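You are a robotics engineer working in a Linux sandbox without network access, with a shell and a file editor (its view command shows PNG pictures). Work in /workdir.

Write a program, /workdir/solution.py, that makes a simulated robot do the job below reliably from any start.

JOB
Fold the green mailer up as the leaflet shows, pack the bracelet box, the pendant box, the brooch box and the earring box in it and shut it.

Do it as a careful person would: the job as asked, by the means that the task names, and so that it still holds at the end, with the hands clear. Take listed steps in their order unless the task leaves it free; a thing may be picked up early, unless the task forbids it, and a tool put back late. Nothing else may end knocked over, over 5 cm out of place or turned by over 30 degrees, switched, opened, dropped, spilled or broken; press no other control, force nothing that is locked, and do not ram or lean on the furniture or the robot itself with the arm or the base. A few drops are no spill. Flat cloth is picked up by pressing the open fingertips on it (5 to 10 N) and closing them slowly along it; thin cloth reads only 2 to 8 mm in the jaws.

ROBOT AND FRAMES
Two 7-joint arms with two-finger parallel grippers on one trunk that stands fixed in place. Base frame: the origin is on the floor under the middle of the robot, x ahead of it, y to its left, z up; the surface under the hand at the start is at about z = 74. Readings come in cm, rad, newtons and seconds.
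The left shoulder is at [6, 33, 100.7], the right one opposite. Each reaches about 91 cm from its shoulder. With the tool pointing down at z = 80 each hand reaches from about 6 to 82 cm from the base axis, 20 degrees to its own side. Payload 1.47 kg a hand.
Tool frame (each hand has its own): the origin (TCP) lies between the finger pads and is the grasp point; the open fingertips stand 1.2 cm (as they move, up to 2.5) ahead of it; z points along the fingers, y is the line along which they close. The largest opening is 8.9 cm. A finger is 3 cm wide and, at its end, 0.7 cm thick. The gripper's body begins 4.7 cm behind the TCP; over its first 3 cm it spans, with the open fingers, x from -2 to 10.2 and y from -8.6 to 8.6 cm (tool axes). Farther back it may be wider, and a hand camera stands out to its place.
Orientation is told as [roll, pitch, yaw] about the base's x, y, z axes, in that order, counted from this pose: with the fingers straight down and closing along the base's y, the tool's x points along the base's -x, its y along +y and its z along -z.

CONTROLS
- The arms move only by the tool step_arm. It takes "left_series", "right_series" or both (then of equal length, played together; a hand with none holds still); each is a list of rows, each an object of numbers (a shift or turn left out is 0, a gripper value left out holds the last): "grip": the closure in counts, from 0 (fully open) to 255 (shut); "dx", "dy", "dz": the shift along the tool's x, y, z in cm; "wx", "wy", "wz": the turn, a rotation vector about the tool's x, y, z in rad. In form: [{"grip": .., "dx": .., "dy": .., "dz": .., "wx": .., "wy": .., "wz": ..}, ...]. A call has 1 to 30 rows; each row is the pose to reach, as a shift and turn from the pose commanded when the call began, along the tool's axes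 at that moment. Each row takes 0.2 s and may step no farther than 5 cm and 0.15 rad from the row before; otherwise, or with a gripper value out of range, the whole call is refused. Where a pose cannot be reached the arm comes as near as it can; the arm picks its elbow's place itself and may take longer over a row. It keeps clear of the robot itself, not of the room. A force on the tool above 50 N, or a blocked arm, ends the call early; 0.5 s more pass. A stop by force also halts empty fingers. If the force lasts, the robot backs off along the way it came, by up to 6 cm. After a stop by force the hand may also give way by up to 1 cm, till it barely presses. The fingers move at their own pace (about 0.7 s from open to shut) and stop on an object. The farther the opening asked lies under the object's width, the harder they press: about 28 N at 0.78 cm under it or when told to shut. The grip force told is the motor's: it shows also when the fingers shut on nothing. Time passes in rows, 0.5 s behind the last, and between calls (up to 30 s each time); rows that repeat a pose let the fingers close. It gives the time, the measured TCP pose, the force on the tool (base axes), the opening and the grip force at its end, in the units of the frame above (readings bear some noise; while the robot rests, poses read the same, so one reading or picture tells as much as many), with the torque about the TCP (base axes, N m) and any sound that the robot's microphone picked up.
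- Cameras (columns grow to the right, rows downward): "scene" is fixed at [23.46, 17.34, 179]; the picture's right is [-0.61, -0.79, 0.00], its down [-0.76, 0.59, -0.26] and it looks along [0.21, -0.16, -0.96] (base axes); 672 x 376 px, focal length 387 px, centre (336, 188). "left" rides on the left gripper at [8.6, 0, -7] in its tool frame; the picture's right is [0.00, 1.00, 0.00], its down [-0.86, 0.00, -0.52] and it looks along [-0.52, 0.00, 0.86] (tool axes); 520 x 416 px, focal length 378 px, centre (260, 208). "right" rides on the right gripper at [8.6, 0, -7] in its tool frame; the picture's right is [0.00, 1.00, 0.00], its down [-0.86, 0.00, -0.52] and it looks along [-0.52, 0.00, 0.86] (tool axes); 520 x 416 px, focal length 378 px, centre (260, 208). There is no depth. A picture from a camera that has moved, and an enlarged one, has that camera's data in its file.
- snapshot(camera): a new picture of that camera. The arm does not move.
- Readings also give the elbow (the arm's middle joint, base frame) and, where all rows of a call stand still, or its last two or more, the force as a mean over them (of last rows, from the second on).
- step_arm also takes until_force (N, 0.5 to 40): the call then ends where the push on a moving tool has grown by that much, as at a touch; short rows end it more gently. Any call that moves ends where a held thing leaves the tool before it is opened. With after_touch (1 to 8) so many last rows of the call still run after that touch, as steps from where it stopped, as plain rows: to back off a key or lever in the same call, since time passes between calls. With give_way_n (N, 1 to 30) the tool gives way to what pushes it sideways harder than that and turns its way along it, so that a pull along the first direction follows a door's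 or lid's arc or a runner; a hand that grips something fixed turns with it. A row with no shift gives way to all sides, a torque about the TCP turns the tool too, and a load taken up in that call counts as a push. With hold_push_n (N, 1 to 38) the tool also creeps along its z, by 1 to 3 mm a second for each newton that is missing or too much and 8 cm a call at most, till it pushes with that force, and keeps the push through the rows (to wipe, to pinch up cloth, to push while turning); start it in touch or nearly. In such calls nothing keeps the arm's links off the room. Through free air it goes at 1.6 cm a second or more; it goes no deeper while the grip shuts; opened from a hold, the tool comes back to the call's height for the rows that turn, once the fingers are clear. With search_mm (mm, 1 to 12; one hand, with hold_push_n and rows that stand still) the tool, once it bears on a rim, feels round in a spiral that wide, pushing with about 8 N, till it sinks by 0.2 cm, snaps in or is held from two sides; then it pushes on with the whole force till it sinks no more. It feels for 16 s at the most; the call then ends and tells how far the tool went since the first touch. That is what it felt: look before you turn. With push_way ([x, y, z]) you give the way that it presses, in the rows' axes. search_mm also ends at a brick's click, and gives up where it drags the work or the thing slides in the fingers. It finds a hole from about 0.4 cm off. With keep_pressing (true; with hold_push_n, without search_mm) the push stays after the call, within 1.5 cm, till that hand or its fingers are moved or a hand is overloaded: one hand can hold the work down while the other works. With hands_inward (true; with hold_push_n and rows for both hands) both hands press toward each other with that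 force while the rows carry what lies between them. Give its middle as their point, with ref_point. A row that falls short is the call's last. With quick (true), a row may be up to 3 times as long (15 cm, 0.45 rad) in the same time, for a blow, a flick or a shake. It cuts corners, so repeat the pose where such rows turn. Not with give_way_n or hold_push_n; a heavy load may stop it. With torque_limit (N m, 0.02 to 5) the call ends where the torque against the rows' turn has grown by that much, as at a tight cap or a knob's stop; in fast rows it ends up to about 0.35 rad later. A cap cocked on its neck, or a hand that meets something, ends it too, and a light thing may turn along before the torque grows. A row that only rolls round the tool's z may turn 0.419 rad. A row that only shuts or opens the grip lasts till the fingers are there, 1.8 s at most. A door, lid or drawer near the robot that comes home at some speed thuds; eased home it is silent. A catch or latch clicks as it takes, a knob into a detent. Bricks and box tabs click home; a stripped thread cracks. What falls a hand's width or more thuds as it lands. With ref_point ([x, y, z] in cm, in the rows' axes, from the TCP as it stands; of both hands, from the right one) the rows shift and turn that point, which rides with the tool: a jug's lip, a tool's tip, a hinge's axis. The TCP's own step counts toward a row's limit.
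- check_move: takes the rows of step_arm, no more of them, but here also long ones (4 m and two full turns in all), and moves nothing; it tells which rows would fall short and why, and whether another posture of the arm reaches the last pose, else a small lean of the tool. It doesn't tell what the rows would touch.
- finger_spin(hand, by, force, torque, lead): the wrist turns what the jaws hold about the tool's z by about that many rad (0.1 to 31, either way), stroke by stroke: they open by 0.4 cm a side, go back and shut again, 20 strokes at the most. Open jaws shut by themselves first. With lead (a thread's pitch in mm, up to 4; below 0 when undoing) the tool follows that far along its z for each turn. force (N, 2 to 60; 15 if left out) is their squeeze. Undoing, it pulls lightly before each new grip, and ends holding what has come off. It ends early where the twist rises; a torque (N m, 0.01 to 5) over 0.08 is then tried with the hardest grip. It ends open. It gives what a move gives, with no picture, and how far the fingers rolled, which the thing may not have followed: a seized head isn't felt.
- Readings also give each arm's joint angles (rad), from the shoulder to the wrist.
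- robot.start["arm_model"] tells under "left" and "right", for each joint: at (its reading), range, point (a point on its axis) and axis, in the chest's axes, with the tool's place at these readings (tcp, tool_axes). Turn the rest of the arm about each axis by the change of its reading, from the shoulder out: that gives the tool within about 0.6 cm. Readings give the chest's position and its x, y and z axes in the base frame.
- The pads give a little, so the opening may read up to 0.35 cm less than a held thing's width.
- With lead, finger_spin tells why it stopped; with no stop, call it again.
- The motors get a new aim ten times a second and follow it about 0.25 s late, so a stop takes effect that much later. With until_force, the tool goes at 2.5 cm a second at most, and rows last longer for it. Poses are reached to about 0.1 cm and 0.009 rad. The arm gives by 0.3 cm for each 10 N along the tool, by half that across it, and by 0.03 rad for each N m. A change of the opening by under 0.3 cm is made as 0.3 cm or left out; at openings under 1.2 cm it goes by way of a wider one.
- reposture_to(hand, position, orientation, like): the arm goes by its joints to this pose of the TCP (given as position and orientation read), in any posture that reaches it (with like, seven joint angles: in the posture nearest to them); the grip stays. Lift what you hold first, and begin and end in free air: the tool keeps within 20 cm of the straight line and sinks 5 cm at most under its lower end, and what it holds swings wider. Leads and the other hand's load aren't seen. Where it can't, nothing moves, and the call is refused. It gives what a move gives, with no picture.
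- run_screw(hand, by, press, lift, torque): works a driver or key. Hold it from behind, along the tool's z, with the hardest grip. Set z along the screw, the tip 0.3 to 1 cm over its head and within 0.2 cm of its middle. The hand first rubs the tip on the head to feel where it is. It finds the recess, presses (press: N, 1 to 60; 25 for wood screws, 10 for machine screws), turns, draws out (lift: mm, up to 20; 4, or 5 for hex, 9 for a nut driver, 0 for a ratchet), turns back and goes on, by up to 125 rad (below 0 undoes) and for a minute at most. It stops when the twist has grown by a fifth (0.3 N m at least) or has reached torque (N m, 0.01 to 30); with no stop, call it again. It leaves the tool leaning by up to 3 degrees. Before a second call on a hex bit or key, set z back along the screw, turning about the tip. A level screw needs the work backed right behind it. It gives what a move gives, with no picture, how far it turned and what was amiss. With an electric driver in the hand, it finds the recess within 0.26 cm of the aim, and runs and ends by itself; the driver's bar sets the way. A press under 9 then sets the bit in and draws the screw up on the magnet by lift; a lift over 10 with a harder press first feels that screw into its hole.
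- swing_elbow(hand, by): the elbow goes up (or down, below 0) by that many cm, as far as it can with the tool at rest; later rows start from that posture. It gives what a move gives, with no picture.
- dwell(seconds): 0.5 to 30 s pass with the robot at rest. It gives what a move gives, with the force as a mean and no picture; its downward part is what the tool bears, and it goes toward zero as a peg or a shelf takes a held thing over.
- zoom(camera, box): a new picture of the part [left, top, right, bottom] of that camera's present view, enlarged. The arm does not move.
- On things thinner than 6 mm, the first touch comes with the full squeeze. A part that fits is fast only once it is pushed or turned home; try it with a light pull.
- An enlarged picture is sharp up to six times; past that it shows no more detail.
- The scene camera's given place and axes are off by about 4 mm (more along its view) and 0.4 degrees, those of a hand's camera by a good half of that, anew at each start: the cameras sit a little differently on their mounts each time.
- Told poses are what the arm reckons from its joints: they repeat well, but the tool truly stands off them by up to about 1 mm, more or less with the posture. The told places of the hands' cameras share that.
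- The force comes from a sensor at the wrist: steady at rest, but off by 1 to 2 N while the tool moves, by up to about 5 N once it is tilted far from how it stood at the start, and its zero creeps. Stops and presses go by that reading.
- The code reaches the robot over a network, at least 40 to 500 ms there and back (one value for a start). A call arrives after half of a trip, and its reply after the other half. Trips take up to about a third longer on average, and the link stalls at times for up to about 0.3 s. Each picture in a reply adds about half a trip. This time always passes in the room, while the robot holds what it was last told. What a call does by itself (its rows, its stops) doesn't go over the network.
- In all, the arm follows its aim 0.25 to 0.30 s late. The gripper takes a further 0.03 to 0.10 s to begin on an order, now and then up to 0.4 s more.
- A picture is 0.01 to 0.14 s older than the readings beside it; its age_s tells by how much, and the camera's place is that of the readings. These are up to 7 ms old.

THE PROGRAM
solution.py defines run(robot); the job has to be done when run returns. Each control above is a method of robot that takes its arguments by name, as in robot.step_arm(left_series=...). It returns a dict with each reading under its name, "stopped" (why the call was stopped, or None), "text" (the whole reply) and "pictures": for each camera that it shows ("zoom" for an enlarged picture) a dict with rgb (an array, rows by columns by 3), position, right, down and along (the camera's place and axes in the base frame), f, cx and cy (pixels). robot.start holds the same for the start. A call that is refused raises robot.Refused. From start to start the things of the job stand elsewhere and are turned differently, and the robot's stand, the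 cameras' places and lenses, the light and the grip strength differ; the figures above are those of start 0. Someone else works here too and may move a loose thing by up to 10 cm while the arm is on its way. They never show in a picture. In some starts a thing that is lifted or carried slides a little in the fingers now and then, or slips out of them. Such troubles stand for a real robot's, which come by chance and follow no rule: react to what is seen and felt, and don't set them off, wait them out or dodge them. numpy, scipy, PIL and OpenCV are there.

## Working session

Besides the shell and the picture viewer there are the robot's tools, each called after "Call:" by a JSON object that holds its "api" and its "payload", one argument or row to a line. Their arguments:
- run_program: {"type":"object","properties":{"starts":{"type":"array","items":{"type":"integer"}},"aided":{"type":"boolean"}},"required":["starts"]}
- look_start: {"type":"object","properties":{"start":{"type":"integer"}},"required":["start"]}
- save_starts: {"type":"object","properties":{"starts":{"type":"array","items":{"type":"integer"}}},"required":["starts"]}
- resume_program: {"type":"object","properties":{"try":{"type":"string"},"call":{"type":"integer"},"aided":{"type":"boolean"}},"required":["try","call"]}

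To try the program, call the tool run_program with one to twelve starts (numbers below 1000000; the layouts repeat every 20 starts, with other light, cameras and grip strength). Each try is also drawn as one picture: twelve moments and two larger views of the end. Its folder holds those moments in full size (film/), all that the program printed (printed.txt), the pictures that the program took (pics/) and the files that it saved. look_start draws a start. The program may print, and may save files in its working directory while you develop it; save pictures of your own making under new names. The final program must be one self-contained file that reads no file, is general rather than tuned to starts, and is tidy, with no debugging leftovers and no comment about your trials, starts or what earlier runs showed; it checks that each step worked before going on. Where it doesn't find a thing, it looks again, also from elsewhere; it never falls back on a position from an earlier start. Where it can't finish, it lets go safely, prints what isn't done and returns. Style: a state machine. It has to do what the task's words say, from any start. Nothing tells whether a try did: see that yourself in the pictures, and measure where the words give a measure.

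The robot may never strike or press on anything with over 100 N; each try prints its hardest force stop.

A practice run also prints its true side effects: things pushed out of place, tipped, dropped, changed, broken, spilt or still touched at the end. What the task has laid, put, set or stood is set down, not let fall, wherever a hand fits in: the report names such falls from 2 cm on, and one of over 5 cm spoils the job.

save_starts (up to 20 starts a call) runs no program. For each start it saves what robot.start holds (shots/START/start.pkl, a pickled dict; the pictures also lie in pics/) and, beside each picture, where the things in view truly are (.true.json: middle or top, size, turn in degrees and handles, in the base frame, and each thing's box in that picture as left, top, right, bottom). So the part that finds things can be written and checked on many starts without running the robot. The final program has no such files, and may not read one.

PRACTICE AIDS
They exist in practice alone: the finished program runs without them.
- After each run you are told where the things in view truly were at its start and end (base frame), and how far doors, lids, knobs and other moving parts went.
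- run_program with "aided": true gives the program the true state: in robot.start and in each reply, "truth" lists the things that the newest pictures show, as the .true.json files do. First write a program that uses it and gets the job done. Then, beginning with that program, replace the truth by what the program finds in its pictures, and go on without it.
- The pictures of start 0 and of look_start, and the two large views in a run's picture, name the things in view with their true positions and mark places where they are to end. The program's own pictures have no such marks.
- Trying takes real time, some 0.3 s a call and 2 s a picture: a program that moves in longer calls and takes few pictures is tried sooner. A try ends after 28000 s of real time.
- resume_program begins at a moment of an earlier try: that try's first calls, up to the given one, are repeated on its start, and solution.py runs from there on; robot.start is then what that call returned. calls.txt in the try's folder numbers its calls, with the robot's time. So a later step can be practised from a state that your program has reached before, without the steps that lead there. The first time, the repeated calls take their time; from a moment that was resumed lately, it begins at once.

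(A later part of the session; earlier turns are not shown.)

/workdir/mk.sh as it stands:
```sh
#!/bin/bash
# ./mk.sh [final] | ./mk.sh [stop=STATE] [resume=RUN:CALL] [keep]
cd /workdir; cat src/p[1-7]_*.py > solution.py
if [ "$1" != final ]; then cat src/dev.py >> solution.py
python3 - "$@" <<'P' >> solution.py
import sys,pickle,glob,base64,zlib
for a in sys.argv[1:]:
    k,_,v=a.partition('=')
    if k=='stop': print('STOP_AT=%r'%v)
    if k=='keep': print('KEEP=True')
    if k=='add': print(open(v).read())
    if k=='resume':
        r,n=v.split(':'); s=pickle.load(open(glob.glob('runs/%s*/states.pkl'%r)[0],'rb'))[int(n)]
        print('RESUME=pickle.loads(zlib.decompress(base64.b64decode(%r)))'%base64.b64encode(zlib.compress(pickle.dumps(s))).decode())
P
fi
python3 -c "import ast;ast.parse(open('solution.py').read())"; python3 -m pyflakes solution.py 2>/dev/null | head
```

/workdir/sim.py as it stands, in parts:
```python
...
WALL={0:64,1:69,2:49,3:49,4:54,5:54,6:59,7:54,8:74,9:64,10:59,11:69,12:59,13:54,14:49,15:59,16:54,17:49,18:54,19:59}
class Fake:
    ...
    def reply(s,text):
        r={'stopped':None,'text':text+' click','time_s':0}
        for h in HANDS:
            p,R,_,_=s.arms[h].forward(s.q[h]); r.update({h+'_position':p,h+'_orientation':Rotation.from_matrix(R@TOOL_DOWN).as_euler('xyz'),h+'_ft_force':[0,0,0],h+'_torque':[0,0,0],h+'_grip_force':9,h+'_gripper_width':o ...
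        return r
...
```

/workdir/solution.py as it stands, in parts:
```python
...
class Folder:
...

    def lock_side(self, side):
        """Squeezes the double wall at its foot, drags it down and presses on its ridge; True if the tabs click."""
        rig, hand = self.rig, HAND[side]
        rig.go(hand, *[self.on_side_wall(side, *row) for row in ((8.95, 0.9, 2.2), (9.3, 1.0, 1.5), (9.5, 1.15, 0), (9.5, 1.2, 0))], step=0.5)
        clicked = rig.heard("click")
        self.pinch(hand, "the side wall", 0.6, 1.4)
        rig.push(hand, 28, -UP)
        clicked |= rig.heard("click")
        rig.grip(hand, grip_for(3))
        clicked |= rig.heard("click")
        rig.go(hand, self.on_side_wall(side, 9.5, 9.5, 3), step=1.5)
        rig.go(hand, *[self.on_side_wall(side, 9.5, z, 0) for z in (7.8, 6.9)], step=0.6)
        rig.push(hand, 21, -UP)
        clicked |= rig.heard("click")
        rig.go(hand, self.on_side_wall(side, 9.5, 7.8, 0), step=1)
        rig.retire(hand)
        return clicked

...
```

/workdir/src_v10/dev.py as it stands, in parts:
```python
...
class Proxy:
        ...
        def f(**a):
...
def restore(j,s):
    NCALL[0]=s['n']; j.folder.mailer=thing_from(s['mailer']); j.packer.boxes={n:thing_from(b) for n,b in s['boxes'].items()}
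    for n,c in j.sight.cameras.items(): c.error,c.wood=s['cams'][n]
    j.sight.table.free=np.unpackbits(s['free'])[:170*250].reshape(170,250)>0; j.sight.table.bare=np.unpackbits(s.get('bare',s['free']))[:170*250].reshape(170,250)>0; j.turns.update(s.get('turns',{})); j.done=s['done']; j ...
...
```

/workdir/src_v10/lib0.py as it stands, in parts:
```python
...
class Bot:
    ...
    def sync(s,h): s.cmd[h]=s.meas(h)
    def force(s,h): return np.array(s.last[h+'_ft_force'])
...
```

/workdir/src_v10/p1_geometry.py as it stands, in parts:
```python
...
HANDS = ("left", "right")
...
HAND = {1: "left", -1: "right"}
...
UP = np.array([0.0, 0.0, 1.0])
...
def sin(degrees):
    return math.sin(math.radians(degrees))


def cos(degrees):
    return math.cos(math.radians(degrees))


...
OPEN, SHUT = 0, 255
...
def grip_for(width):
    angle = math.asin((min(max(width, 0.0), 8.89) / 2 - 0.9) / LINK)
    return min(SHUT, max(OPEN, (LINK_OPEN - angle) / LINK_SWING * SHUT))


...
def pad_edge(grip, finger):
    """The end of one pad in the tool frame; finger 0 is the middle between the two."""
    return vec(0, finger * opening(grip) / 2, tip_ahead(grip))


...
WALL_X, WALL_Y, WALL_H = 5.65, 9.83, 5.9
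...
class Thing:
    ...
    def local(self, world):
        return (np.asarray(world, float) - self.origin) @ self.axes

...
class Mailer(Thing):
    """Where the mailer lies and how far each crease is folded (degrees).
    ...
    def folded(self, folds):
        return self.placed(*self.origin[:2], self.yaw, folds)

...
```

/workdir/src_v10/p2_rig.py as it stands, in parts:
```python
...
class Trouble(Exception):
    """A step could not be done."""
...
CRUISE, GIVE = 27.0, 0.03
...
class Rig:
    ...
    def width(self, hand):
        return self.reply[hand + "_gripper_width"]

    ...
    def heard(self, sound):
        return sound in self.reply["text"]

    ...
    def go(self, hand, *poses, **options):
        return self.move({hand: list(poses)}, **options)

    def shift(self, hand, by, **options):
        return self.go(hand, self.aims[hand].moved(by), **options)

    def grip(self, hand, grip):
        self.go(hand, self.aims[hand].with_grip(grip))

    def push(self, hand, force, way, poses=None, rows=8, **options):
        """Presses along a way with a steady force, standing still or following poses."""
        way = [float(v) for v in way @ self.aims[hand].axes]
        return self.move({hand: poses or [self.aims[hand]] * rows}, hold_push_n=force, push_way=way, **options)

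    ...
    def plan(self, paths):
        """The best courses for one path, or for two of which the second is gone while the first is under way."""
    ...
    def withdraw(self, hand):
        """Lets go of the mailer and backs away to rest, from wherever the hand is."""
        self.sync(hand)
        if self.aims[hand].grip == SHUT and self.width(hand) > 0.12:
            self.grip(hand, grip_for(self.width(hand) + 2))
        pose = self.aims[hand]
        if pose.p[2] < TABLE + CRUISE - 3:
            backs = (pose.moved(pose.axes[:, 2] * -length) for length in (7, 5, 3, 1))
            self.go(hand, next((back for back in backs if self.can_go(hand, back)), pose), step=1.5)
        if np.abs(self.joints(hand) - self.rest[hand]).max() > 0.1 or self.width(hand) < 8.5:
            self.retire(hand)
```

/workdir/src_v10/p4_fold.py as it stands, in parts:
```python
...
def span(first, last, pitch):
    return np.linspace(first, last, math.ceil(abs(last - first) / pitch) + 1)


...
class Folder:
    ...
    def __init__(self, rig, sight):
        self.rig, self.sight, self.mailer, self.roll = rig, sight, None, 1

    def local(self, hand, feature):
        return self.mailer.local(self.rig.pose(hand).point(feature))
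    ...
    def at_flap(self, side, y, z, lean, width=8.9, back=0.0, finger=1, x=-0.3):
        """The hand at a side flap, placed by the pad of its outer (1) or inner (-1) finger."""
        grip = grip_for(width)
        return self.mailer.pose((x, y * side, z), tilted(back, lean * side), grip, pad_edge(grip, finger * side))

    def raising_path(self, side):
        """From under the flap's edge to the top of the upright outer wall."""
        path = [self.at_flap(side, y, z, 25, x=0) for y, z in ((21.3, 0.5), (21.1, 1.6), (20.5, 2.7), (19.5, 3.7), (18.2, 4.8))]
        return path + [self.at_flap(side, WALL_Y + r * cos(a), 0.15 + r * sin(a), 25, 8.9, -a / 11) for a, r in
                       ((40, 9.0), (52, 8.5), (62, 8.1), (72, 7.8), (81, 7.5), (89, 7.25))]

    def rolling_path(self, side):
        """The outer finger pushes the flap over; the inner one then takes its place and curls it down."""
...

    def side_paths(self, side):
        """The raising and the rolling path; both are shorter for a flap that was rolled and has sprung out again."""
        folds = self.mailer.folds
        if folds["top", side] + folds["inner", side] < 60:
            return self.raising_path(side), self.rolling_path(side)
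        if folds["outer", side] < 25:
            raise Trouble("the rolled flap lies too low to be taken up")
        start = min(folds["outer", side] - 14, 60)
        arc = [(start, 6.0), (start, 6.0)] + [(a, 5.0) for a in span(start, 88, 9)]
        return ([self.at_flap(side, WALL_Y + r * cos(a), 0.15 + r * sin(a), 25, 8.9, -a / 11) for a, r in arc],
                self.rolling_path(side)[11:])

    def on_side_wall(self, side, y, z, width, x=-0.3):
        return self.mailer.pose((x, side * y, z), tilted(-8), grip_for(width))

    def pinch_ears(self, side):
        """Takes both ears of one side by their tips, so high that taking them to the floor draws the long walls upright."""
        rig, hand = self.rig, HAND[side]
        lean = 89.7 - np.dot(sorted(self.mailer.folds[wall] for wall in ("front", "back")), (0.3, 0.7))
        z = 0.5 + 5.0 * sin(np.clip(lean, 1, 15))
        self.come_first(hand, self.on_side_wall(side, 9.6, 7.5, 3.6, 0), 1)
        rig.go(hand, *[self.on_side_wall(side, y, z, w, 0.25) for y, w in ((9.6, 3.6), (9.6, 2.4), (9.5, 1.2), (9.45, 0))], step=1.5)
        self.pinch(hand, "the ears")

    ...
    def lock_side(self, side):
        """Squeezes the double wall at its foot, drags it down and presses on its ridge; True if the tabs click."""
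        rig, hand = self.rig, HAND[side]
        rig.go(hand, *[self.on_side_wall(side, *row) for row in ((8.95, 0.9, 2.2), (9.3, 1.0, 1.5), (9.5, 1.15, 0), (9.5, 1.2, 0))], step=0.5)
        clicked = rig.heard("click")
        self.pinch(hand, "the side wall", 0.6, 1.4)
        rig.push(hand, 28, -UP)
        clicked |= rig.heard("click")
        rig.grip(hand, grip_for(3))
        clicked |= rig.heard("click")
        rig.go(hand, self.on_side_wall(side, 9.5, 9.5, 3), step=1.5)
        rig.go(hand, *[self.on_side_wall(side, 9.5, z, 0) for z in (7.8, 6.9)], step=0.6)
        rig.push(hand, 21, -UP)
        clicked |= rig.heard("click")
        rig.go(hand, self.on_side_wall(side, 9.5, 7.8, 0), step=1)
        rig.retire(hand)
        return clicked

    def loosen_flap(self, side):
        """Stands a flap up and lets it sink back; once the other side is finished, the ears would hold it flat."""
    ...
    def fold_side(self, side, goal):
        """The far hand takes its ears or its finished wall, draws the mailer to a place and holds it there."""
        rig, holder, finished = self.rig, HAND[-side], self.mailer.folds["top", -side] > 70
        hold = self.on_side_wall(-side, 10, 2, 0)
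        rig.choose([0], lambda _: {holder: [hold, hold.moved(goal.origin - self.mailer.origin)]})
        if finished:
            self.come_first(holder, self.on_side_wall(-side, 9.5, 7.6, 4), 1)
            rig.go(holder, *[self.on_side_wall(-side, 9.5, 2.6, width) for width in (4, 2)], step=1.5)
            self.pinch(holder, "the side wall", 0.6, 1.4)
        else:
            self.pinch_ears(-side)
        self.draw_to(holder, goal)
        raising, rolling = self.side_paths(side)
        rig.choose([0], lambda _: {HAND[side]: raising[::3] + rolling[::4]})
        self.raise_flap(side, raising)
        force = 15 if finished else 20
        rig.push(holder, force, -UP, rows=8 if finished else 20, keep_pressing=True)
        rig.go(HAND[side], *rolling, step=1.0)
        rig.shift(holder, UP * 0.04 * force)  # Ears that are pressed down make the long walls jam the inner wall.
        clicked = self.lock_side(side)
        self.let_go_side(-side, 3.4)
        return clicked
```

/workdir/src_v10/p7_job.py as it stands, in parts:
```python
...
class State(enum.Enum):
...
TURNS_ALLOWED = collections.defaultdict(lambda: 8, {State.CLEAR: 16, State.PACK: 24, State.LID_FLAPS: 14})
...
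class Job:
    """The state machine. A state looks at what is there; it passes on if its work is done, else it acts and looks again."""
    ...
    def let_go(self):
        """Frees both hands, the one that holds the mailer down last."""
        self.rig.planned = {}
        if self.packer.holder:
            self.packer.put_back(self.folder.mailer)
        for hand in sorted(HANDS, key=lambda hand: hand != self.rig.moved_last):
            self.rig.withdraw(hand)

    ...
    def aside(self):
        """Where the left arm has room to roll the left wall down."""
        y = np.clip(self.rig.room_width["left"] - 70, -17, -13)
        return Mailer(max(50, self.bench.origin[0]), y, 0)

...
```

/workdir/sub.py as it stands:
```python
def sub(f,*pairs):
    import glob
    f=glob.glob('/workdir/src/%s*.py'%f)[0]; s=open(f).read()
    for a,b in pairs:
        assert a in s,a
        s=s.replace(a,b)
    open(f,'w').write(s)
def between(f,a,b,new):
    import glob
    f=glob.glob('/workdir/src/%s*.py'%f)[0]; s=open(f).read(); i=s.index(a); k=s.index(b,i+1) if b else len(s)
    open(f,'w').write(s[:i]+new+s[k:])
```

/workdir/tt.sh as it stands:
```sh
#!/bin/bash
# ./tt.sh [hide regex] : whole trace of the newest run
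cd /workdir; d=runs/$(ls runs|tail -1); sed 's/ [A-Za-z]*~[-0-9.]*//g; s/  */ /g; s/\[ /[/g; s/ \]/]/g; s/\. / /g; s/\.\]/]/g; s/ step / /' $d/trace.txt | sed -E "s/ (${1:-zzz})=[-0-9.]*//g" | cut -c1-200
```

```bash
cd /workdir && cat > ed.py <<'E'
exec(open('sub.py').read())
sub('p4',('''        self.rig, self.sight, self.mailer, self.roll = rig, sight, None, 1
''','''        self.rig, self.sight, self.mailer, self.roll = rig, sight, None, 1
        self.bent_flaps = set()
'''))
between('p4','    def side_paths(','    def on_side_wall(','''    def side_paths(self, side):
        """The raising and the rolling path. A flap that was bent over and has sprung out again is stood up by its
        outer wall, and the inner finger reaches over its edge."""
        folds = self.mailer.folds
        if side not in self.bent_flaps or folds["top", side] + folds["inner", side] < 25:
            return self.raising_path(side), self.rolling_path(side)
        start = np.clip(folds["outer", side] - 18, 6, 60)
        arc = [(start, 6.0), (start, 6.0)] + [(a, 5.0) for a in span(start, 88, 9)]
        reach = [self.at_flap(side, 10.0, 5.4, lean, width, -8) for lean, width in ((38, 8.9), (38, 7.3), (37, 5.8), (26, 5.0))]
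        return ([self.at_flap(side, WALL_Y + r * cos(a), 0.15 + r * sin(a), 30 + a / 11, 8.9, -a / 11) for a, r in arc],
                reach + self.rolling_path(side)[11:])

''')
sub('p4',('''        lean = 89.7 - np.dot(sorted(self.mailer.folds[wall] for wall in ("front", "back")), (0.3, 0.7))
        z = 0.5 + 5.0 * sin(np.clip(lean, 1, 15))
''','''        lean = 89.7 - min(self.mailer.folds["front"], self.mailer.folds["back"])
        z = 0.5 + 5.0 * sin(np.clip(lean, 7, 12))
'''),
('''        rig.go(hand, *[self.on_side_wall(side, 9.5, z, 0) for z in (7.8, 6.9)], step=0.6)
        rig.push(hand, 21, -UP)
        clicked |= rig.heard("click")
''','''        rig.go(hand, *[self.on_side_wall(side, 9.5, z, 0) for z in (7.8, 6.9)], step=0.6)
        rig.go(hand, self.on_side_wall(side, 9.5, 6.0, 0), step=0.3)
        clicked |= rig.heard("click")
        if rig.force(hand)[2] < 3:
            raise Trouble("the side wall has sprung out again")
        rig.push(hand, 21, -UP)
        clicked |= rig.heard("click")
'''),
('''        rig.go(HAND[side], *rolling, step=1.0)
''','''        if not finished and (self.local(holder, pad_edge(SHUT, 0))[2] > 1.3 or rig.width(holder) > 0.47):
            raise Trouble("the ears have slipped in the fingers")
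        self.bent_flaps.add(side)
        rig.go(HAND[side], *rolling[:-5], step=1.0)
        if np.linalg.norm(rig.force(HAND[side])) > 14:
            raise Trouble("the inner wall is caught")
        rig.go(HAND[side], *rolling[-5:], step=1.0)
'''))
sub('dev',("    NCALL[0]=s['n'];","    [j.rig.sync(h,SHUT) for h in HANDS if j.rig.reply[h+'_grip_force']>20]\n    NCALL[0]=s['n'];"))
E
python3 ed.py; cat sim.py | cut -c1-220 | tail -32
```

```text
Sight.views=lambda *a: []
Sight.confirm=lambda *a: None
MARKS=[]
_choose=Rig.choose
def choose(rig,options,paths_of,*a):
    marks=[]; plan=rig.plan
    def p(paths): r=plan(paths); marks.append(round(float(r[0]),1)); return r
    rig.plan=p
    try: return _choose(rig,options,paths_of,*a)
    finally:
        del rig.plan
        if marks: MARKS.append(marks)
Rig.choose=choose
def step(j,name,f,*a,show=True):
    r=j.robot; r.reset(); MARKS.clear(); t=time.time(); res=None
    try: res=f(*a)
    except Trouble as e: print('   !!',name,e); j.let_go(); res='fail'
    bad=r.out[0]>r.wall-0.7 or r.gap[0]<-1
    if show or bad: print('%s %-12s'%('**' if bad else '  ',name),'out',*r.out,*(['gap',*r.gap] if r.gap[0]<2 else []),*(['lim',*r.lim] if r.lim[0]<.12 else []),'marks',*[('%s@%d'%(max(m),np.argmax(m))) for m in MARKS],'
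    return res
def folding(j,bench):
    f=j.folder; f.mailer=bench.folded({'back':30,'front':35})
    step(j,'back',f.raise_back_wall,150); j.assume({'back':88}); step(j,'front',f.raise_front_wall,150); j.assume({'front':84})
def rest_of(j,bench):
    f=j.folder; f.mailer=bench.folded({'back':88,'front':84})
    for s in (1,-1): step(j,'ears%d'%s,f.fold_ears,s)
    j.assume(dict.fromkeys(EARS,75.)); step(j,'loosen',f.loosen_flap,-1); j.assume({('outer',-1):35})
    step(j,'left',f.fold_side,1,j.aside()); j.assume(dict.fromkeys(flap(1),90.))
    step(j,'right',f.fold_side,-1,bench); j.assume(dict.fromkeys(flap(-1),90.)); j.assume({'front':90,'back':90})
    step(j,'tuck',f.break_tuck,-1)
    for s in (-1,1): step(j,'wing%d'%s,f.fold_wing,s)
    step(j,'lid',lambda: (f.swing_lid(1),f.let_up('left')))
```

```bash
cd /workdir && grep -h "hold_=21" runs/07[6-9]*/trace.txt runs/08*/trace.txt runs/09*/trace.txt | sed 's/ |.*//; s/  */ /g; s/\[ /[/g; s/ \]/]/g' | awk '{print $7}' | tr -d ']' | sort -n | awk '{a[NR]=$1} END{print NR,a[1],a[2],a[3],a[4],a[int(NR/2)],a[NR]}'
cat > t50.py <<'E'
exec(open('/workdir/sim.py').read())
for i,x,y in ((2,44,-3.5),(4,44,0),(0,50,0)):
    j=Job(Fake(i)); j.let_go(); j.rig.room_width['left']=WALL[i]-.5; j.bench=Mailer(x,y,0); f=j.folder; f.bent_flaps={1,-1}
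    for side,place in ((1,j.aside()),(-1,j.bench)):
        out=[]
        for o in (18,32,50,90):
            f.mailer=place.folded({'back':88,'front':84,('outer',side):o,('top',side):50.,('inner',side):30.})
            a,b=f.side_paths(side)
            out.append(round(j.rig.plan({HAND[-side]:[f.on_side_wall(-side,10,2,0)],HAND[side]:a[::3]+b[::4]})[0],1))
        print(WALL[i],side,out)
E
python3 t50.py
```

```text
65 6.23 6.25 6.25 6.27 6.32 6.42
49 1 [np.float64(0.5), np.float64(0.4), np.float64(0.1), np.float64(0.1)]
49 -1 [np.float64(0.8), np.float64(0.8), np.float64(0.7), np.float64(0.7)]
54 1 [np.float64(0.4), np.float64(0.3), np.float64(0.1), np.float64(0.1)]
54 -1 [np.float64(0.8), np.float64(0.8), np.float64(0.8), np.float64(0.8)]
64 1 [np.float64(0.4), np.float64(0.4), np.float64(0.1), np.float64(0.0)]
64 -1 [np.float64(1.0), np.float64(1.0), np.float64(1.0), np.float64(0.9)]
```

```bash
cd /workdir && sed -i 's/rig.force(HAND\[side\])) > 14:/rig.force(HAND[side])) > 12:/' src/p4_fold.py && cat > src/x_two.py <<'E'
TURNS_ALLOWED[State.LEFT_WALL]=3
E
./mk.sh resume=099:221 stop=right_wall add=src/x_two.py
```

```text
(no output)
```

Call:
{"api": "resume_program", "payload": {
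  "try": "098_start140",
  "call": 236,
  "aided": true
}}

```text
start 140: the program ran to its end; ended at 687 s after 63 calls; force stops 1, the hardest at 50 N; side effects: none; picture: runs/113_start140/film.png
truly, at the start (base frame, cm): green mailer middle [35.7, 1.6, 74.1], turned -126.0 degrees; bracelet box middle [36.1, 38.7, 74.8], turned -138.0 degrees; green mailer inside top [36.1, 1.3, 74.3], turned -126.0 degrees; pendant box middle [59.0, -26.3, 74.8], turned 133.0 degrees; brooch box middle [29.7, -32.3, 74.8], turned -165.0 degrees; earring box middle [60.0, 17.8, 74.8], turned -160.0 degrees; green mailer left wall top middle [45.1, 14.6, 74.1], turned to 0.0 degrees (shut 90.0, open 0.0); green mailer left outer wall middle [43.2, 12.0, 74.1], turned to -0.0 degrees (shut 90.0, open 0.0); green mailer left inner wall middle [47.0, 17.3, 74.1], turned to 0.0 degrees (shut 90.0, open 0.0); green mailer left front ear middle [35.9, 16.2, 74.1], turned to -0.0 degrees (shut 90.0, open 0.0); green mailer left back ear middle [49.6, 6.4, 74.1], turned to 0.0 degrees (shut 90.0, open 0.0); green mailer right lid wing middle [43.3, -17.3, 74.1], turned to 0.0 degrees (shut 90.0, open 0.0); green mailer right back ear middle [35.6, -13.1, 74.1], turned to 0.0 degrees (shut 90.0, open 0.0); green mailer lid middle [49.6, -8.4, 74.1], turned to -0.0 degrees (shut 90.0, open 0.0); green mailer front wall middle [28.8, 6.6, 74.1], turned to 0.0 degrees (shut 90.0, open 0.0); green mailer back wall middle [42.7, -3.5, 74.1], turned to -0.0 degrees (shut 90.0, open 0.0)
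truly, at the end (base frame, cm): green mailer middle [49.8, -13.9, 74.1], turned -89.0 degrees; bracelet box middle [36.1, 38.7, 74.8], turned -138.0 degrees; green mailer inside top [50.2, -13.9, 74.3], turned -89.0 degrees; pendant box middle [62.6, -27.1, 74.8], turned 133.0 degrees; brooch box middle [29.7, -32.3, 74.8], turned -165.0 degrees; earring box middle [62.1, 20.0, 74.8], turned -160.0 degrees; green mailer tuck flap middle [55.6, -13.8, 93.6], turned to 1.0 degrees (shut 90.0, open 0.0); green mailer right lid wing middle [55.7, -24.7, 85.6], turned to 0.4 degrees (shut 90.0, open 0.0); green mailer right inner wall middle [50.0, -31.9, 78.9], turned to 1.0 degrees (shut 90.0, open 0.0); green mailer lid middle [55.6, -13.8, 85.5], turned to 0.2 degrees (shut 90.0, open 0.0); green mailer right front ear middle [46.6, -23.9, 77.1], turned to 80.1 degrees (shut 90.0, open 0.0); green mailer right wall top middle [50.0, -29.2, 77.2], turned to 0.9 degrees (shut 90.0, open 0.0); green mailer right outer wall middle [49.9, -26.3, 75.6], turned to 29.5 degrees (shut 90.0, open 0.0); green mailer right back ear middle [53.1, -23.7, 77.0], turned to 82.8 degrees (shut 90.0, open 0.0); green mailer front wall middle [44.0, -14.0, 77.1], turned to 87.8 degrees (shut 90.0, open 0.0); gold box neck middle [48.0, -45.0, 75.7], turned -84.0 degrees
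truly, parts that move: green mailer left wall top turns from 90 (shut) to 0 (open) degrees: 0 at the start, 0 to 110.5 on the way, 89.3 at the end; green mailer left outer wall turns from 90 (shut) to 0 (open) degrees: -0 at the start, -0 to 90.5 on the way, 89.5 at the end; green mailer left inner wall turns from 90 (shut) to 0 (open) degrees: 0 at the start, 0 to 107.9 on the way, 90 at the end; green mailer left front ear turns from 90 (shut) to 0 (open) degrees: -0 at the start, -0 to 102.6 on the way, 89.5 at the end; green mailer left back ear turns from 90 (shut) to 0 (open) degrees: 0 at the start, 0 to 103.7 on the way, 89.5 at the end; green mailer right lid wing turns from 90 (shut) to 0 (open) degrees: 0 at the start, 0 to 0.4 on the way, 0.4 at the end; green mailer right back ear turns from 90 (shut) to 0 (open) degrees: 0 at the start, 0 to 105.8 on the way, 82.8 at the end; green mailer lid turns from 90 (shut) to 0 (open) degrees: -0 at the start, -0 to 0.3 on the way, 0.2 at the end
Trying to roll the left wall down: stopped in row 1 (right hand): the force on the tool passed its limit at 50 N (the readings are from after the stop).
Trying to roll the left wall down: the inner wall is caught.
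Not done: roll the left wall down; roll the right wall down; pack the boxes; fold the tuck flap and the wings; shut the lid.
```

```bash
cd /workdir && ./tt.sh "Ro|Lfe|Lbe|Rbe|Rfe" | sed -E 's/\| \[[^]]*\] -?[0-9]+//' | grep -v repo | sed -n 5,42p | cut -c1-150
```

```text
 #226 r 5 [5.2 -22.51 7.52] F [0.5 -0.7 -0.3] w2.28  fr=81.7 ba=83.4
 #227 r 6 [5.04 -22.62 25.77] F [0.5 -0.8 -0.2] w8.88  fr=81.7 ba=83.4
LEFT_WALL #228 t545
 seen [50.3 -13.3 0.1] L0.95 err [0 0.1 0.1] ba 84(83) fr 82(82) Lo 45 Lt 38 Li 20 Ro 28(30)
 truth fr=81.7 ba=83.1
 marks 1.1
 #233 r 7 [-0.02 -9.53 8.44] F [0.7 -0.7 -0.1] w3.33  fr=81.7 ba=83.4
 #236 r 8 [0.18 -9.41 1.14] F [-0.6 -1 2.5] w0.33  fr=80.9 ba=81.9
 #237 r 1 [0.18 -9.4 1.14] F [-0.4 -1 2.7] w0.33  fr=80.9 ba=81.9
 #238 r 1 [-0.14 -9.15 1.14] F [1.2 -1.6 2.5] w0.27  fr=80.9 ba=81.9
 marks 0.5
 #240 l 8 [-0.02 18.48 6.51] F [-0.6 -0.3 0.1] w8.88  fr=81.4 ba=82.0 Lo=43.0 Lt=56.0
 #241 l 2 [-0.02 18.52 3.51] F [-0.5 -0.1 0.2] w8.85  fr=81.4 ba=82.0 Lo=44.1 Lt=59.1 Li=1.7
 #242 l 20 [-0.6 5.84 9.44] F [-0.8 0.4 0.6] w8.88  fr=81.4 ba=82.5 Lo=65.8 Lt=76.3 Li=2.6
 #243 r 20 [0.18 -9.33 0.5] F [-7.3 -4.3 22.7] w0.33 hold_=20  fr=87.7 ba=89.4 Lo=65.8 Lt=75.7 Li=2.7
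 #244 l 21 [-0.14 8.15 6.32] F [-5.7 11 16.8] w4.47  fr=87.7 ba=89.4 Lo=45.7 Lt=110.5 Li=4.7
 !! Trouble('the inner wall is caught') #244
 #245 l 5 [-1.27 9.12 12.27] F [-0.7 0 0.3] w4.23  fr=88.0 ba=89.4 Lo=47.2 Lt=59.8
 #246 l 5 [-1.41 9.39 25.83] F [-0.7 -0.3 0.1] w8.88  fr=88.0 ba=89.4
 #248 r 1 [0.27 -9.36 0.22] F [-2.1 -2.8 13.3] w2.31  fr=85.9 ba=87.8
 #249 r 5 [-0.77 -9.48 6.68] F [0.4 -1.1 0] w2.07  fr=82.1 ba=83.7
 #250 r 6 [-0.99 -9.42 25.72] F [0.4 -0.8 0] w8.85  fr=82.1 ba=83.7
LEFT_WALL #251 t612
 seen [49.9 -12.7 -0.7] L0.95 err [0 0.1 0.3] ba 84(84) fr 82(82) Lo 48 Lt 38 Li 23 Ro 27(30)
 truth fr=82.1 ba=83.7
 marks 1.1
 #256 r 7 [-0.09 -9.67 8.44] F [-0.2 -0.7 -0.1] w3.24  fr=82.1 ba=83.7
 #259 r 8 [0.17 -9.49 1.17] F [-1.1 -1.1 3.1] w0.33  fr=81.1 ba=82.4
 #260 r 1 [0.18 -9.49 1.17] F [-0.5 -1.1 1.9] w0.33  fr=81.1 ba=82.4
 #261 r 1 [0.36 -9.84 1.15] F [-0.1 -0.3 3.4] w0.33  fr=81.2 ba=82.5
 marks 0.3
 #263 l 8 [-0.53 12.83 8.52] F [-0.9 0 0.5] w8.88  fr=81.4 ba=82.5 Lo=45.3 Lt=59.6
 #264 l 2 [-0.55 12.82 5.57] F [-0.9 0 0.2] w8.88  fr=81.4 ba=82.5 Lo=45.2 Lt=59.6
 #265 l 10 [-0.75 6.54 7.83] F [-0.9 1.2 0.2] w8.88  fr=81.4 ba=82.5 Lo=85.9 Lt=59.5
 #266 r 20 [0.16 -9.47 0.54] F [-6.2 -4.3 19.5] w0.33 hold_=20  fr=88.3 ba=90.0 Lo=85.5 Lt=59.5
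 #267 l 8 [-0.25 7.87 5.37] F [-0.4 0.1 1.2] w4.29  fr=88.3 ba=90.0 Lo=90.0 Lt=93.6 Li=4.7
 #268 l 7 [-0.38 8.46 1.14] F [-0.9 -2.4 3.2] w2.76  fr=88.3 ba=90.0 Lo=89.1 Lt=98.4 Li=61.8
 #269 r 1 [0.15 -9.51 0.51] F [1.4 0.8 0.9] w0.33  fr=88.3 ba=90.0 Lo=89.1 Lt=98.4 Li=61.8
```

```bash
cd /workdir && ./tt.sh "Ro|Lfe|Lbe|Rbe|Rfe|fr|ba" | sed -E 's/\| \[[^]]*\] -?[0-9]+//' | grep -v repo | sed -n '3,4p;43,54p' | cut -c1-130; cat > ed.py <<'E'
exec(open('sub.py').read())
sub('p2',('''            self.grip(hand, grip_for(self.width(hand) + 2))
''','''            self.shift(hand, GIVE * self.force(hand))  # a hand that still pushed would leap as it opens
            self.grip(hand, grip_for(self.width(hand) + 2))
'''))
E
python3 ed.py; cat > src/x_two.py <<'E'
TURNS_ALLOWED[State.LEFT_WALL]=3
_restore=restore
def restore(j,s): _restore(j,s); j.folder.bent_flaps={1}
E
./mk.sh resume=099:221 stop=right_wall add=src/x_two.py
```

```text
 #225 r 1 [6.27 -22.66 0.68] F [0.4 -2.1 3] w1.56 
 STOP #225 stopped in row 1 (right hand): the force on the tool passed its limit at 50 N (the reading
 #270 l 4 [-0.42 9.44 1.2] F [-2.2 -2.7 2.8] w0.93  Lo=89.9 Lt=72.3 Li=107.9
 #271 l 1 [-0.41 9.44 1.2] F [-1.9 -2.4 3] w0.93  Lo=89.9 Lt=72.4 Li=107.7
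 #272 l 8 [-0.3 9.33 1.05] F [-10.2 5.9 27.5] w0.96 hold_=28  Lo=90.0 Lt=80.8 Li=99.6
 #272 heard: click, click
 #273 l 1 [-0.33 9.41 1.05] F [-1 0 0.2] w2.73  Lo=89.6 Lt=81.0 Li=98.2
 #274 l 6 [-0.25 9.64 7.99] F [-0.4 0.1 0.1] w2.73  Lo=89.6 Lt=81.0 Li=98.2
 #275 l 3 [-0.26 9.49 6.87] F [-0.8 0 0.1] w0.00  Lo=89.6 Lt=81.0 Li=98.2
 #276 l 3 [-0.28 9.43 6.39] F [-1.8 0.5 6.4] w0.00  Lo=89.6 Lt=81.0 Li=98.2
 #277 l 8 [-0.29 9.29 6.3] F [-5.8 4.8 20.4] w0.00 hold_=21  Lo=90.5 Lt=89.4 Li=91.0
 #278 l 3 [-0.52 9.79 7.19] F [-0.6 -0.1 0.1] w0.00  Lo=89.5 Lt=89.3 Li=90.0
 #279 l 6 [-0.71 9.77 25.78] F [-0.5 -0.1 0.3] w8.88 
 #281 r 1 [0.17 -9.49 0.67] F [-0.1 0.1 2.8] w3.09  Li=90.0
```

Call:
{"api": "resume_program", "payload": {
  "try": "098_start140",
  "call": 303,
  "aided": true
}}

```text
start 140: the program ran to its end; ended at 908 s after 99 calls; force stops 1, the hardest at 55 N; side effects: none; picture: runs/114_start140/film.png
truly, at the start (base frame, cm): green mailer middle [35.7, 1.6, 74.1], turned -126.0 degrees; bracelet box middle [36.1, 38.7, 74.8], turned -138.0 degrees; green mailer inside top [36.1, 1.3, 74.3], turned -126.0 degrees; pendant box middle [59.0, -26.3, 74.8], turned 133.0 degrees; brooch box middle [29.7, -32.3, 74.8], turned -165.0 degrees; earring box middle [60.0, 17.8, 74.8], turned -160.0 degrees; green mailer left wall top middle [45.1, 14.6, 74.1], turned to 0.0 degrees (shut 90.0, open 0.0); green mailer left outer wall middle [43.2, 12.0, 74.1], turned to -0.0 degrees (shut 90.0, open 0.0); green mailer left inner wall middle [47.0, 17.3, 74.1], turned to 0.0 degrees (shut 90.0, open 0.0); green mailer left front ear middle [35.9, 16.2, 74.1], turned to -0.0 degrees (shut 90.0, open 0.0); green mailer left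 back ear middle [49.6, 6.4, 74.1], turned to 0.0 degrees (shut 90.0, open 0.0); green mailer right lid wing middle [43.3, -17.3, 74.1], turned to 0.0 degrees (shut 90.0, open 0.0); green mailer right back ear middle [35.6, -13.1, 74.1], turned to 0.0 degrees (shut 90.0, open 0.0); green mailer lid middle [49.6, -8.4, 74.1], turned to -0.0 degrees (shut 90.0, open 0.0); green mailer front wall middle [28.8, 6.6, 74.1], turned to 0.0 degrees (shut 90.0, open 0.0); green mailer back wall middle [42.7, -3.5, 74.1], turned to -0.0 degrees (shut 90.0, open 0.0)
truly, at the end (base frame, cm): green mailer middle [49.7, -13.8, 74.1], turned -89.0 degrees; bracelet box middle [36.1, 38.7, 74.8], turned -138.0 degrees; green mailer inside top [50.1, -13.8, 74.3], turned -89.0 degrees; pendant box middle [62.6, -27.1, 74.8], turned 133.0 degrees; brooch box middle [29.7, -32.3, 74.8], turned -165.0 degrees; earring box middle [62.1, 20.0, 74.8], turned -160.0 degrees; green mailer right lid wing middle [56.9, -24.6, 85.5], turned to 0.4 degrees (shut 90.0, open 0.0); green mailer tuck flap middle [57.7, -13.7, 93.5], turned to 1.0 degrees (shut 90.0, open 0.0); green mailer right inner wall middle [50.0, -31.8, 78.9], turned to 0.9 degrees (shut 90.0, open 0.0); green mailer right front ear middle [46.2, -24.0, 77.3], turned to 76.2 degrees (shut 90.0, open 0.0); green mailer right wall top middle [49.9, -29.1, 77.3], turned to 0.8 degrees (shut 90.0, open 0.0); green mailer lid middle [56.8, -13.7, 85.5], turned to 0.2 degrees (shut 90.0, open 0.0); green mailer right outer wall middle [49.9, -26.2, 75.6], turned to 29.7 degrees (shut 90.0, open 0.0); green mailer right back ear middle [53.5, -23.9, 77.3], turned to 74.1 degrees (shut 90.0, open 0.0); green mailer front wall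 middle [43.6, -13.9, 77.0], turned to 82.3 degrees (shut 90.0, open 0.0); gold box neck middle [48.0, -45.0, 75.7], turned -84.0 degrees
truly, parts that move: green mailer left wall top turns from 90 (shut) to 0 (open) degrees: 0 at the start, -1 to 109.8 on the way, 33.9 at the end; green mailer left outer wall turns from 90 (shut) to 0 (open) degrees: -0 at the start, -0 to 90.4 on the way, 47.9 at the end; green mailer left inner wall turns from 90 (shut) to 0 (open) degrees: 0 at the start, 0 to 137.4 on the way, 80 at the end; green mailer left front ear turns from 90 (shut) to 0 (open) degrees: -0 at the start, -0 to 95.3 on the way, 82.9 at the end; green mailer left back ear turns from 90 (shut) to 0 (open) degrees: 0 at the start, 0 to 94.7 on the way, 85 at the end; green mailer right lid wing turns from 90 (shut) to 0 (open) degrees: 0 at the start, 0 to 0.4 on the way, 0.4 at the end; green mailer right back ear turns from 90 (shut) to 0 (open) degrees: 0 at the start, 0 to 105 on the way, 74.1 at the end; green mailer lid turns from 90 (shut) to 0 (open) degrees: -0 at the start, -0 to 0.3 on the way, 0.2 at the end
Not done: roll the left wall down; roll the right wall down; pack the boxes; fold the tuck flap and the wings; shut the lid.
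```

```bash
cd /workdir && ./tt.sh "Ro|Lfe|Lbe|Rbe|Rfe" | sed -E 's/\| \[[^]]*\] -?[0-9]+//' | grep -v "repo\|marks\|truth" | sed -n 1,26p | cut -c1-150
```

```text
LEFT_WALL #221 t684
 seen [49.8 -13.6 1] L0.95 err [0.1 0.2 -0] ba 84(83) fr 83(83) Lo 49 Lt 44 Li 45 Ro 28(30)
 #226 r 7 [0.06 -9.61 8.55] F [0.1 -0.7 0] w3.27  fr=82.6 ba=83.0
 #229 r 8 [0.29 -9.53 1.18] F [0.1 -0.8 0] w0.33  fr=82.0 ba=82.1
 #230 r 1 [0.29 -9.52 1.18] F [0.3 -0.8 -0.1] w0.33  fr=82.0 ba=82.1
 #231 r 1 [0.34 -8.86 1.16] F [-0.2 -1.2 1] w0.33  fr=82.0 ba=82.1
 #233 l 8 [-0.45 12.79 8.64] F [-0.9 0 0.4] w8.88  fr=82.0 ba=82.0 Lo=47.0 Lt=33.5 Li=79.5
 #234 l 2 [-0.45 12.85 5.68] F [-0.7 0.1 0.1] w8.88  fr=82.0 ba=82.0 Lo=47.0 Lt=33.5 Li=79.5
 #235 l 10 [-0.65 6.65 7.88] F [-1 1.4 -0.4] w8.88  fr=82.0 ba=82.0 Lo=85.5 Lt=33.5 Li=79.5
 #236 r 20 [0.41 -9.43 0.52] F [-6.2 -4 20.5] w0.33 hold_=20  fr=88.9 ba=89.4 Lo=86.1 Lt=33.5 Li=79.5
 #237 l 8 [-0.19 7.94 5.47] F [-0.7 1.1 0.4] w4.41  fr=88.9 ba=89.4 Lo=86.3 Lt=33.5 Li=79.5
 #238 l 7 [-0.33 8.7 0.89] F [-1 -0.5 0.5] w2.73  fr=88.9 ba=89.4 Lo=89.0 Lt=56.3 Li=107.5
 #239 r 1 [0.36 -9.45 0.53] F [1.7 -0.4 2.5] w0.33  fr=88.9 ba=89.4 Lo=88.9 Lt=55.8 Li=107.1
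 #240 l 4 [-0.3 9.53 1.09] F [-1.4 -2.4 -2.3] w0.93  fr=88.9 ba=89.4 Lo=90.4 Lt=59.8 Li=119.8
 #241 l 1 [-0.3 9.53 1.09] F [-1.2 -2.5 -2.4] w0.93  fr=88.9 ba=89.4 Lo=90.4 Lt=59.8 Li=119.8
 #242 l 8 [-0.09 9.4 0.83] F [-9.8 7.7 27] w0.93 hold_=28  fr=88.9 ba=89.4 Lo=90.4 Lt=61.1 Li=118.5
 #243 l 1 [-0 9.45 0.84] F [-0.7 -0.2 0.3] w2.73  fr=88.9 ba=89.4 Lo=89.6 Lt=60.2 Li=110.8
 #244 l 6 [-0.46 9.69 7.83] F [-0.9 0.2 0.1] w2.73  fr=88.9 ba=88.9 Lo=50.1 Lt=33.9 Li=80.0
 #245 l 3 [-0.34 9.4 6.98] F [-0.9 0.1 0.4] w0.00  fr=88.3 ba=88.9 Lo=50.0 Lt=34.1 Li=80.2
 #246 l 3 [-0.31 9.4 6.34] F [-2 1.4 5.3] w0.00  fr=88.3 ba=88.9 Lo=48.4 Lt=36.6 Li=85.0
 #247 l 8 [-0.27 9.33 6.27] F [-6.7 6 20.7] w0.00 hold_=21  fr=88.3 ba=88.9 Lo=49.1 Lt=36.5 Li=85.1
 #248 l 3 [-0.56 9.78 7.24] F [-1 0 0.2] w0.00  fr=88.3 ba=88.9 Lo=48.1 Lt=33.9 Li=80.0
 #249 l 6 [-0.75 9.77 25.79] F [-0.9 0.1 0.4] w8.88  fr=88.5 ba=89.0
 #251 r 1 [0.27 -9.41 0.64] F [0.3 0.3 2.4] w3.09  fr=86.3 ba=86.9
 #252 r 4 [0.32 -9.5 8.45] F [0.1 -0.6 -0.2] w3.09  fr=82.4 ba=83.0
 #253 r 6 [0.14 -9.47 25.78] F [0 -0.6 -0.2] w8.88  fr=82.5 ba=83.0
```

```bash
cd /workdir && cat > ed.py <<'E'
exec(open('sub.py').read())
sub('p4',("z = 0.5 + 5.0 * sin(np.clip(lean, 7, 12))","z = 0.55 + 5.0 * sin(np.clip(lean, 6, 12))"),
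('''        self.bent_flaps.add(side)
        rig.go(HAND[side], *rolling[:-5], step=1.0)
        if np.linalg.norm(rig.force(HAND[side])) > 12:
            raise Trouble("the inner wall is caught")
        rig.go(HAND[side], *rolling[-5:], step=1.0)
''','''        self.roll_flap(side, rolling)
'''),
('''    def lock_side(self, side):
''','''    def roll_flap(self, side, path):
        """Bends the flap over the ears and, if it gives way freely, on down into the tray."""
        rig, hand = self.rig, HAND[side]
        self.bent_flaps.add(side)
        rig.go(hand, *path[:-5], step=1.0)
        if np.linalg.norm(rig.force(hand)) > 12:
            raise Trouble("the inner wall is caught")
        rig.go(hand, *path[-5:], step=1.0)

    def lock_side(self, side):
'''))
E
python3 ed.py && ./mk.sh final && rm -rf src_v11 && cp -r src src_v11; diff runs/098_start141/solution.py solution.py
```

```text
702a703
>             self.shift(hand, GIVE * self.force(hand))  # a hand that still pushed would leap as it opens
1103a1105
>         self.bent_flaps = set()
1371c1373,1374
<         """The raising and the rolling path; both are shorter for a flap that was rolled and has sprung out again."""
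---
>         """The raising and the rolling path. A flap that was bent over and has sprung out again is stood up by its
>         outer wall, and the inner finger reaches over its edge."""
1373c1376
<         if folds["top", side] + folds["inner", side] < 60:
---
>         if side not in self.bent_flaps or folds["top", side] + folds["inner", side] < 25:
1375,1377c1378
<         if folds["outer", side] < 25:
<             raise Trouble("the rolled flap lies too low to be taken up")
<         start = min(folds["outer", side] - 14, 60)
---
>         start = np.clip(folds["outer", side] - 18, 6, 60)
1379,1380c1380,1382
<         return ([self.at_flap(side, WALL_Y + r * cos(a), 0.15 + r * sin(a), 25, 8.9, -a / 11) for a, r in arc],
<                 self.rolling_path(side)[11:])
---
>         reach = [self.at_flap(side, 10.0, 5.4, lean, width, -8) for lean, width in ((38, 8.9), (38, 7.3), (37, 5.8), (26, 5.0))]
>         return ([self.at_flap(side, WALL_Y + r * cos(a), 0.15 + r * sin(a), 30 + a / 11, 8.9, -a / 11) for a, r in arc],
>                 reach + self.rolling_path(side)[11:])
1388,1389c1390,1391
<         lean = 89.7 - np.dot(sorted(self.mailer.folds[wall] for wall in ("front", "back")), (0.3, 0.7))
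<         z = 0.5 + 5.0 * sin(np.clip(lean, 1, 15))
---
>         lean = 89.7 - min(self.mailer.folds["front"], self.mailer.folds["back"])
>         z = 0.55 + 5.0 * sin(np.clip(lean, 6, 12))
1411a1414,1422
>     def roll_flap(self, side, path):
>         """Bends the flap over the ears and, if it gives way freely, on down into the tray."""
>         rig, hand = self.rig, HAND[side]
>         self.bent_flaps.add(side)
>         rig.go(hand, *path[:-5], step=1.0)
>         if np.linalg.norm(rig.force(hand)) > 12:
>             raise Trouble("the inner wall is caught")
>         rig.go(hand, *path[-5:], step=1.0)
> 
1423a1435,1438
>         rig.go(hand, self.on_side_wall(side, 9.5, 6.0, 0), step=0.3)
>         clicked |= rig.heard("click")
>         if rig.force(hand)[2] < 3:
>             raise Trouble("the side wall has sprung out again")
1458c1473,1475
<         rig.go(HAND[side], *rolling, step=1.0)
---
>         if not finished and (self.local(holder, pad_edge(SHUT, 0))[2] > 1.3 or rig.width(holder) > 0.47):
>             raise Trouble("the ears have slipped in the fingers")
>         self.roll_flap(side, rolling)
```

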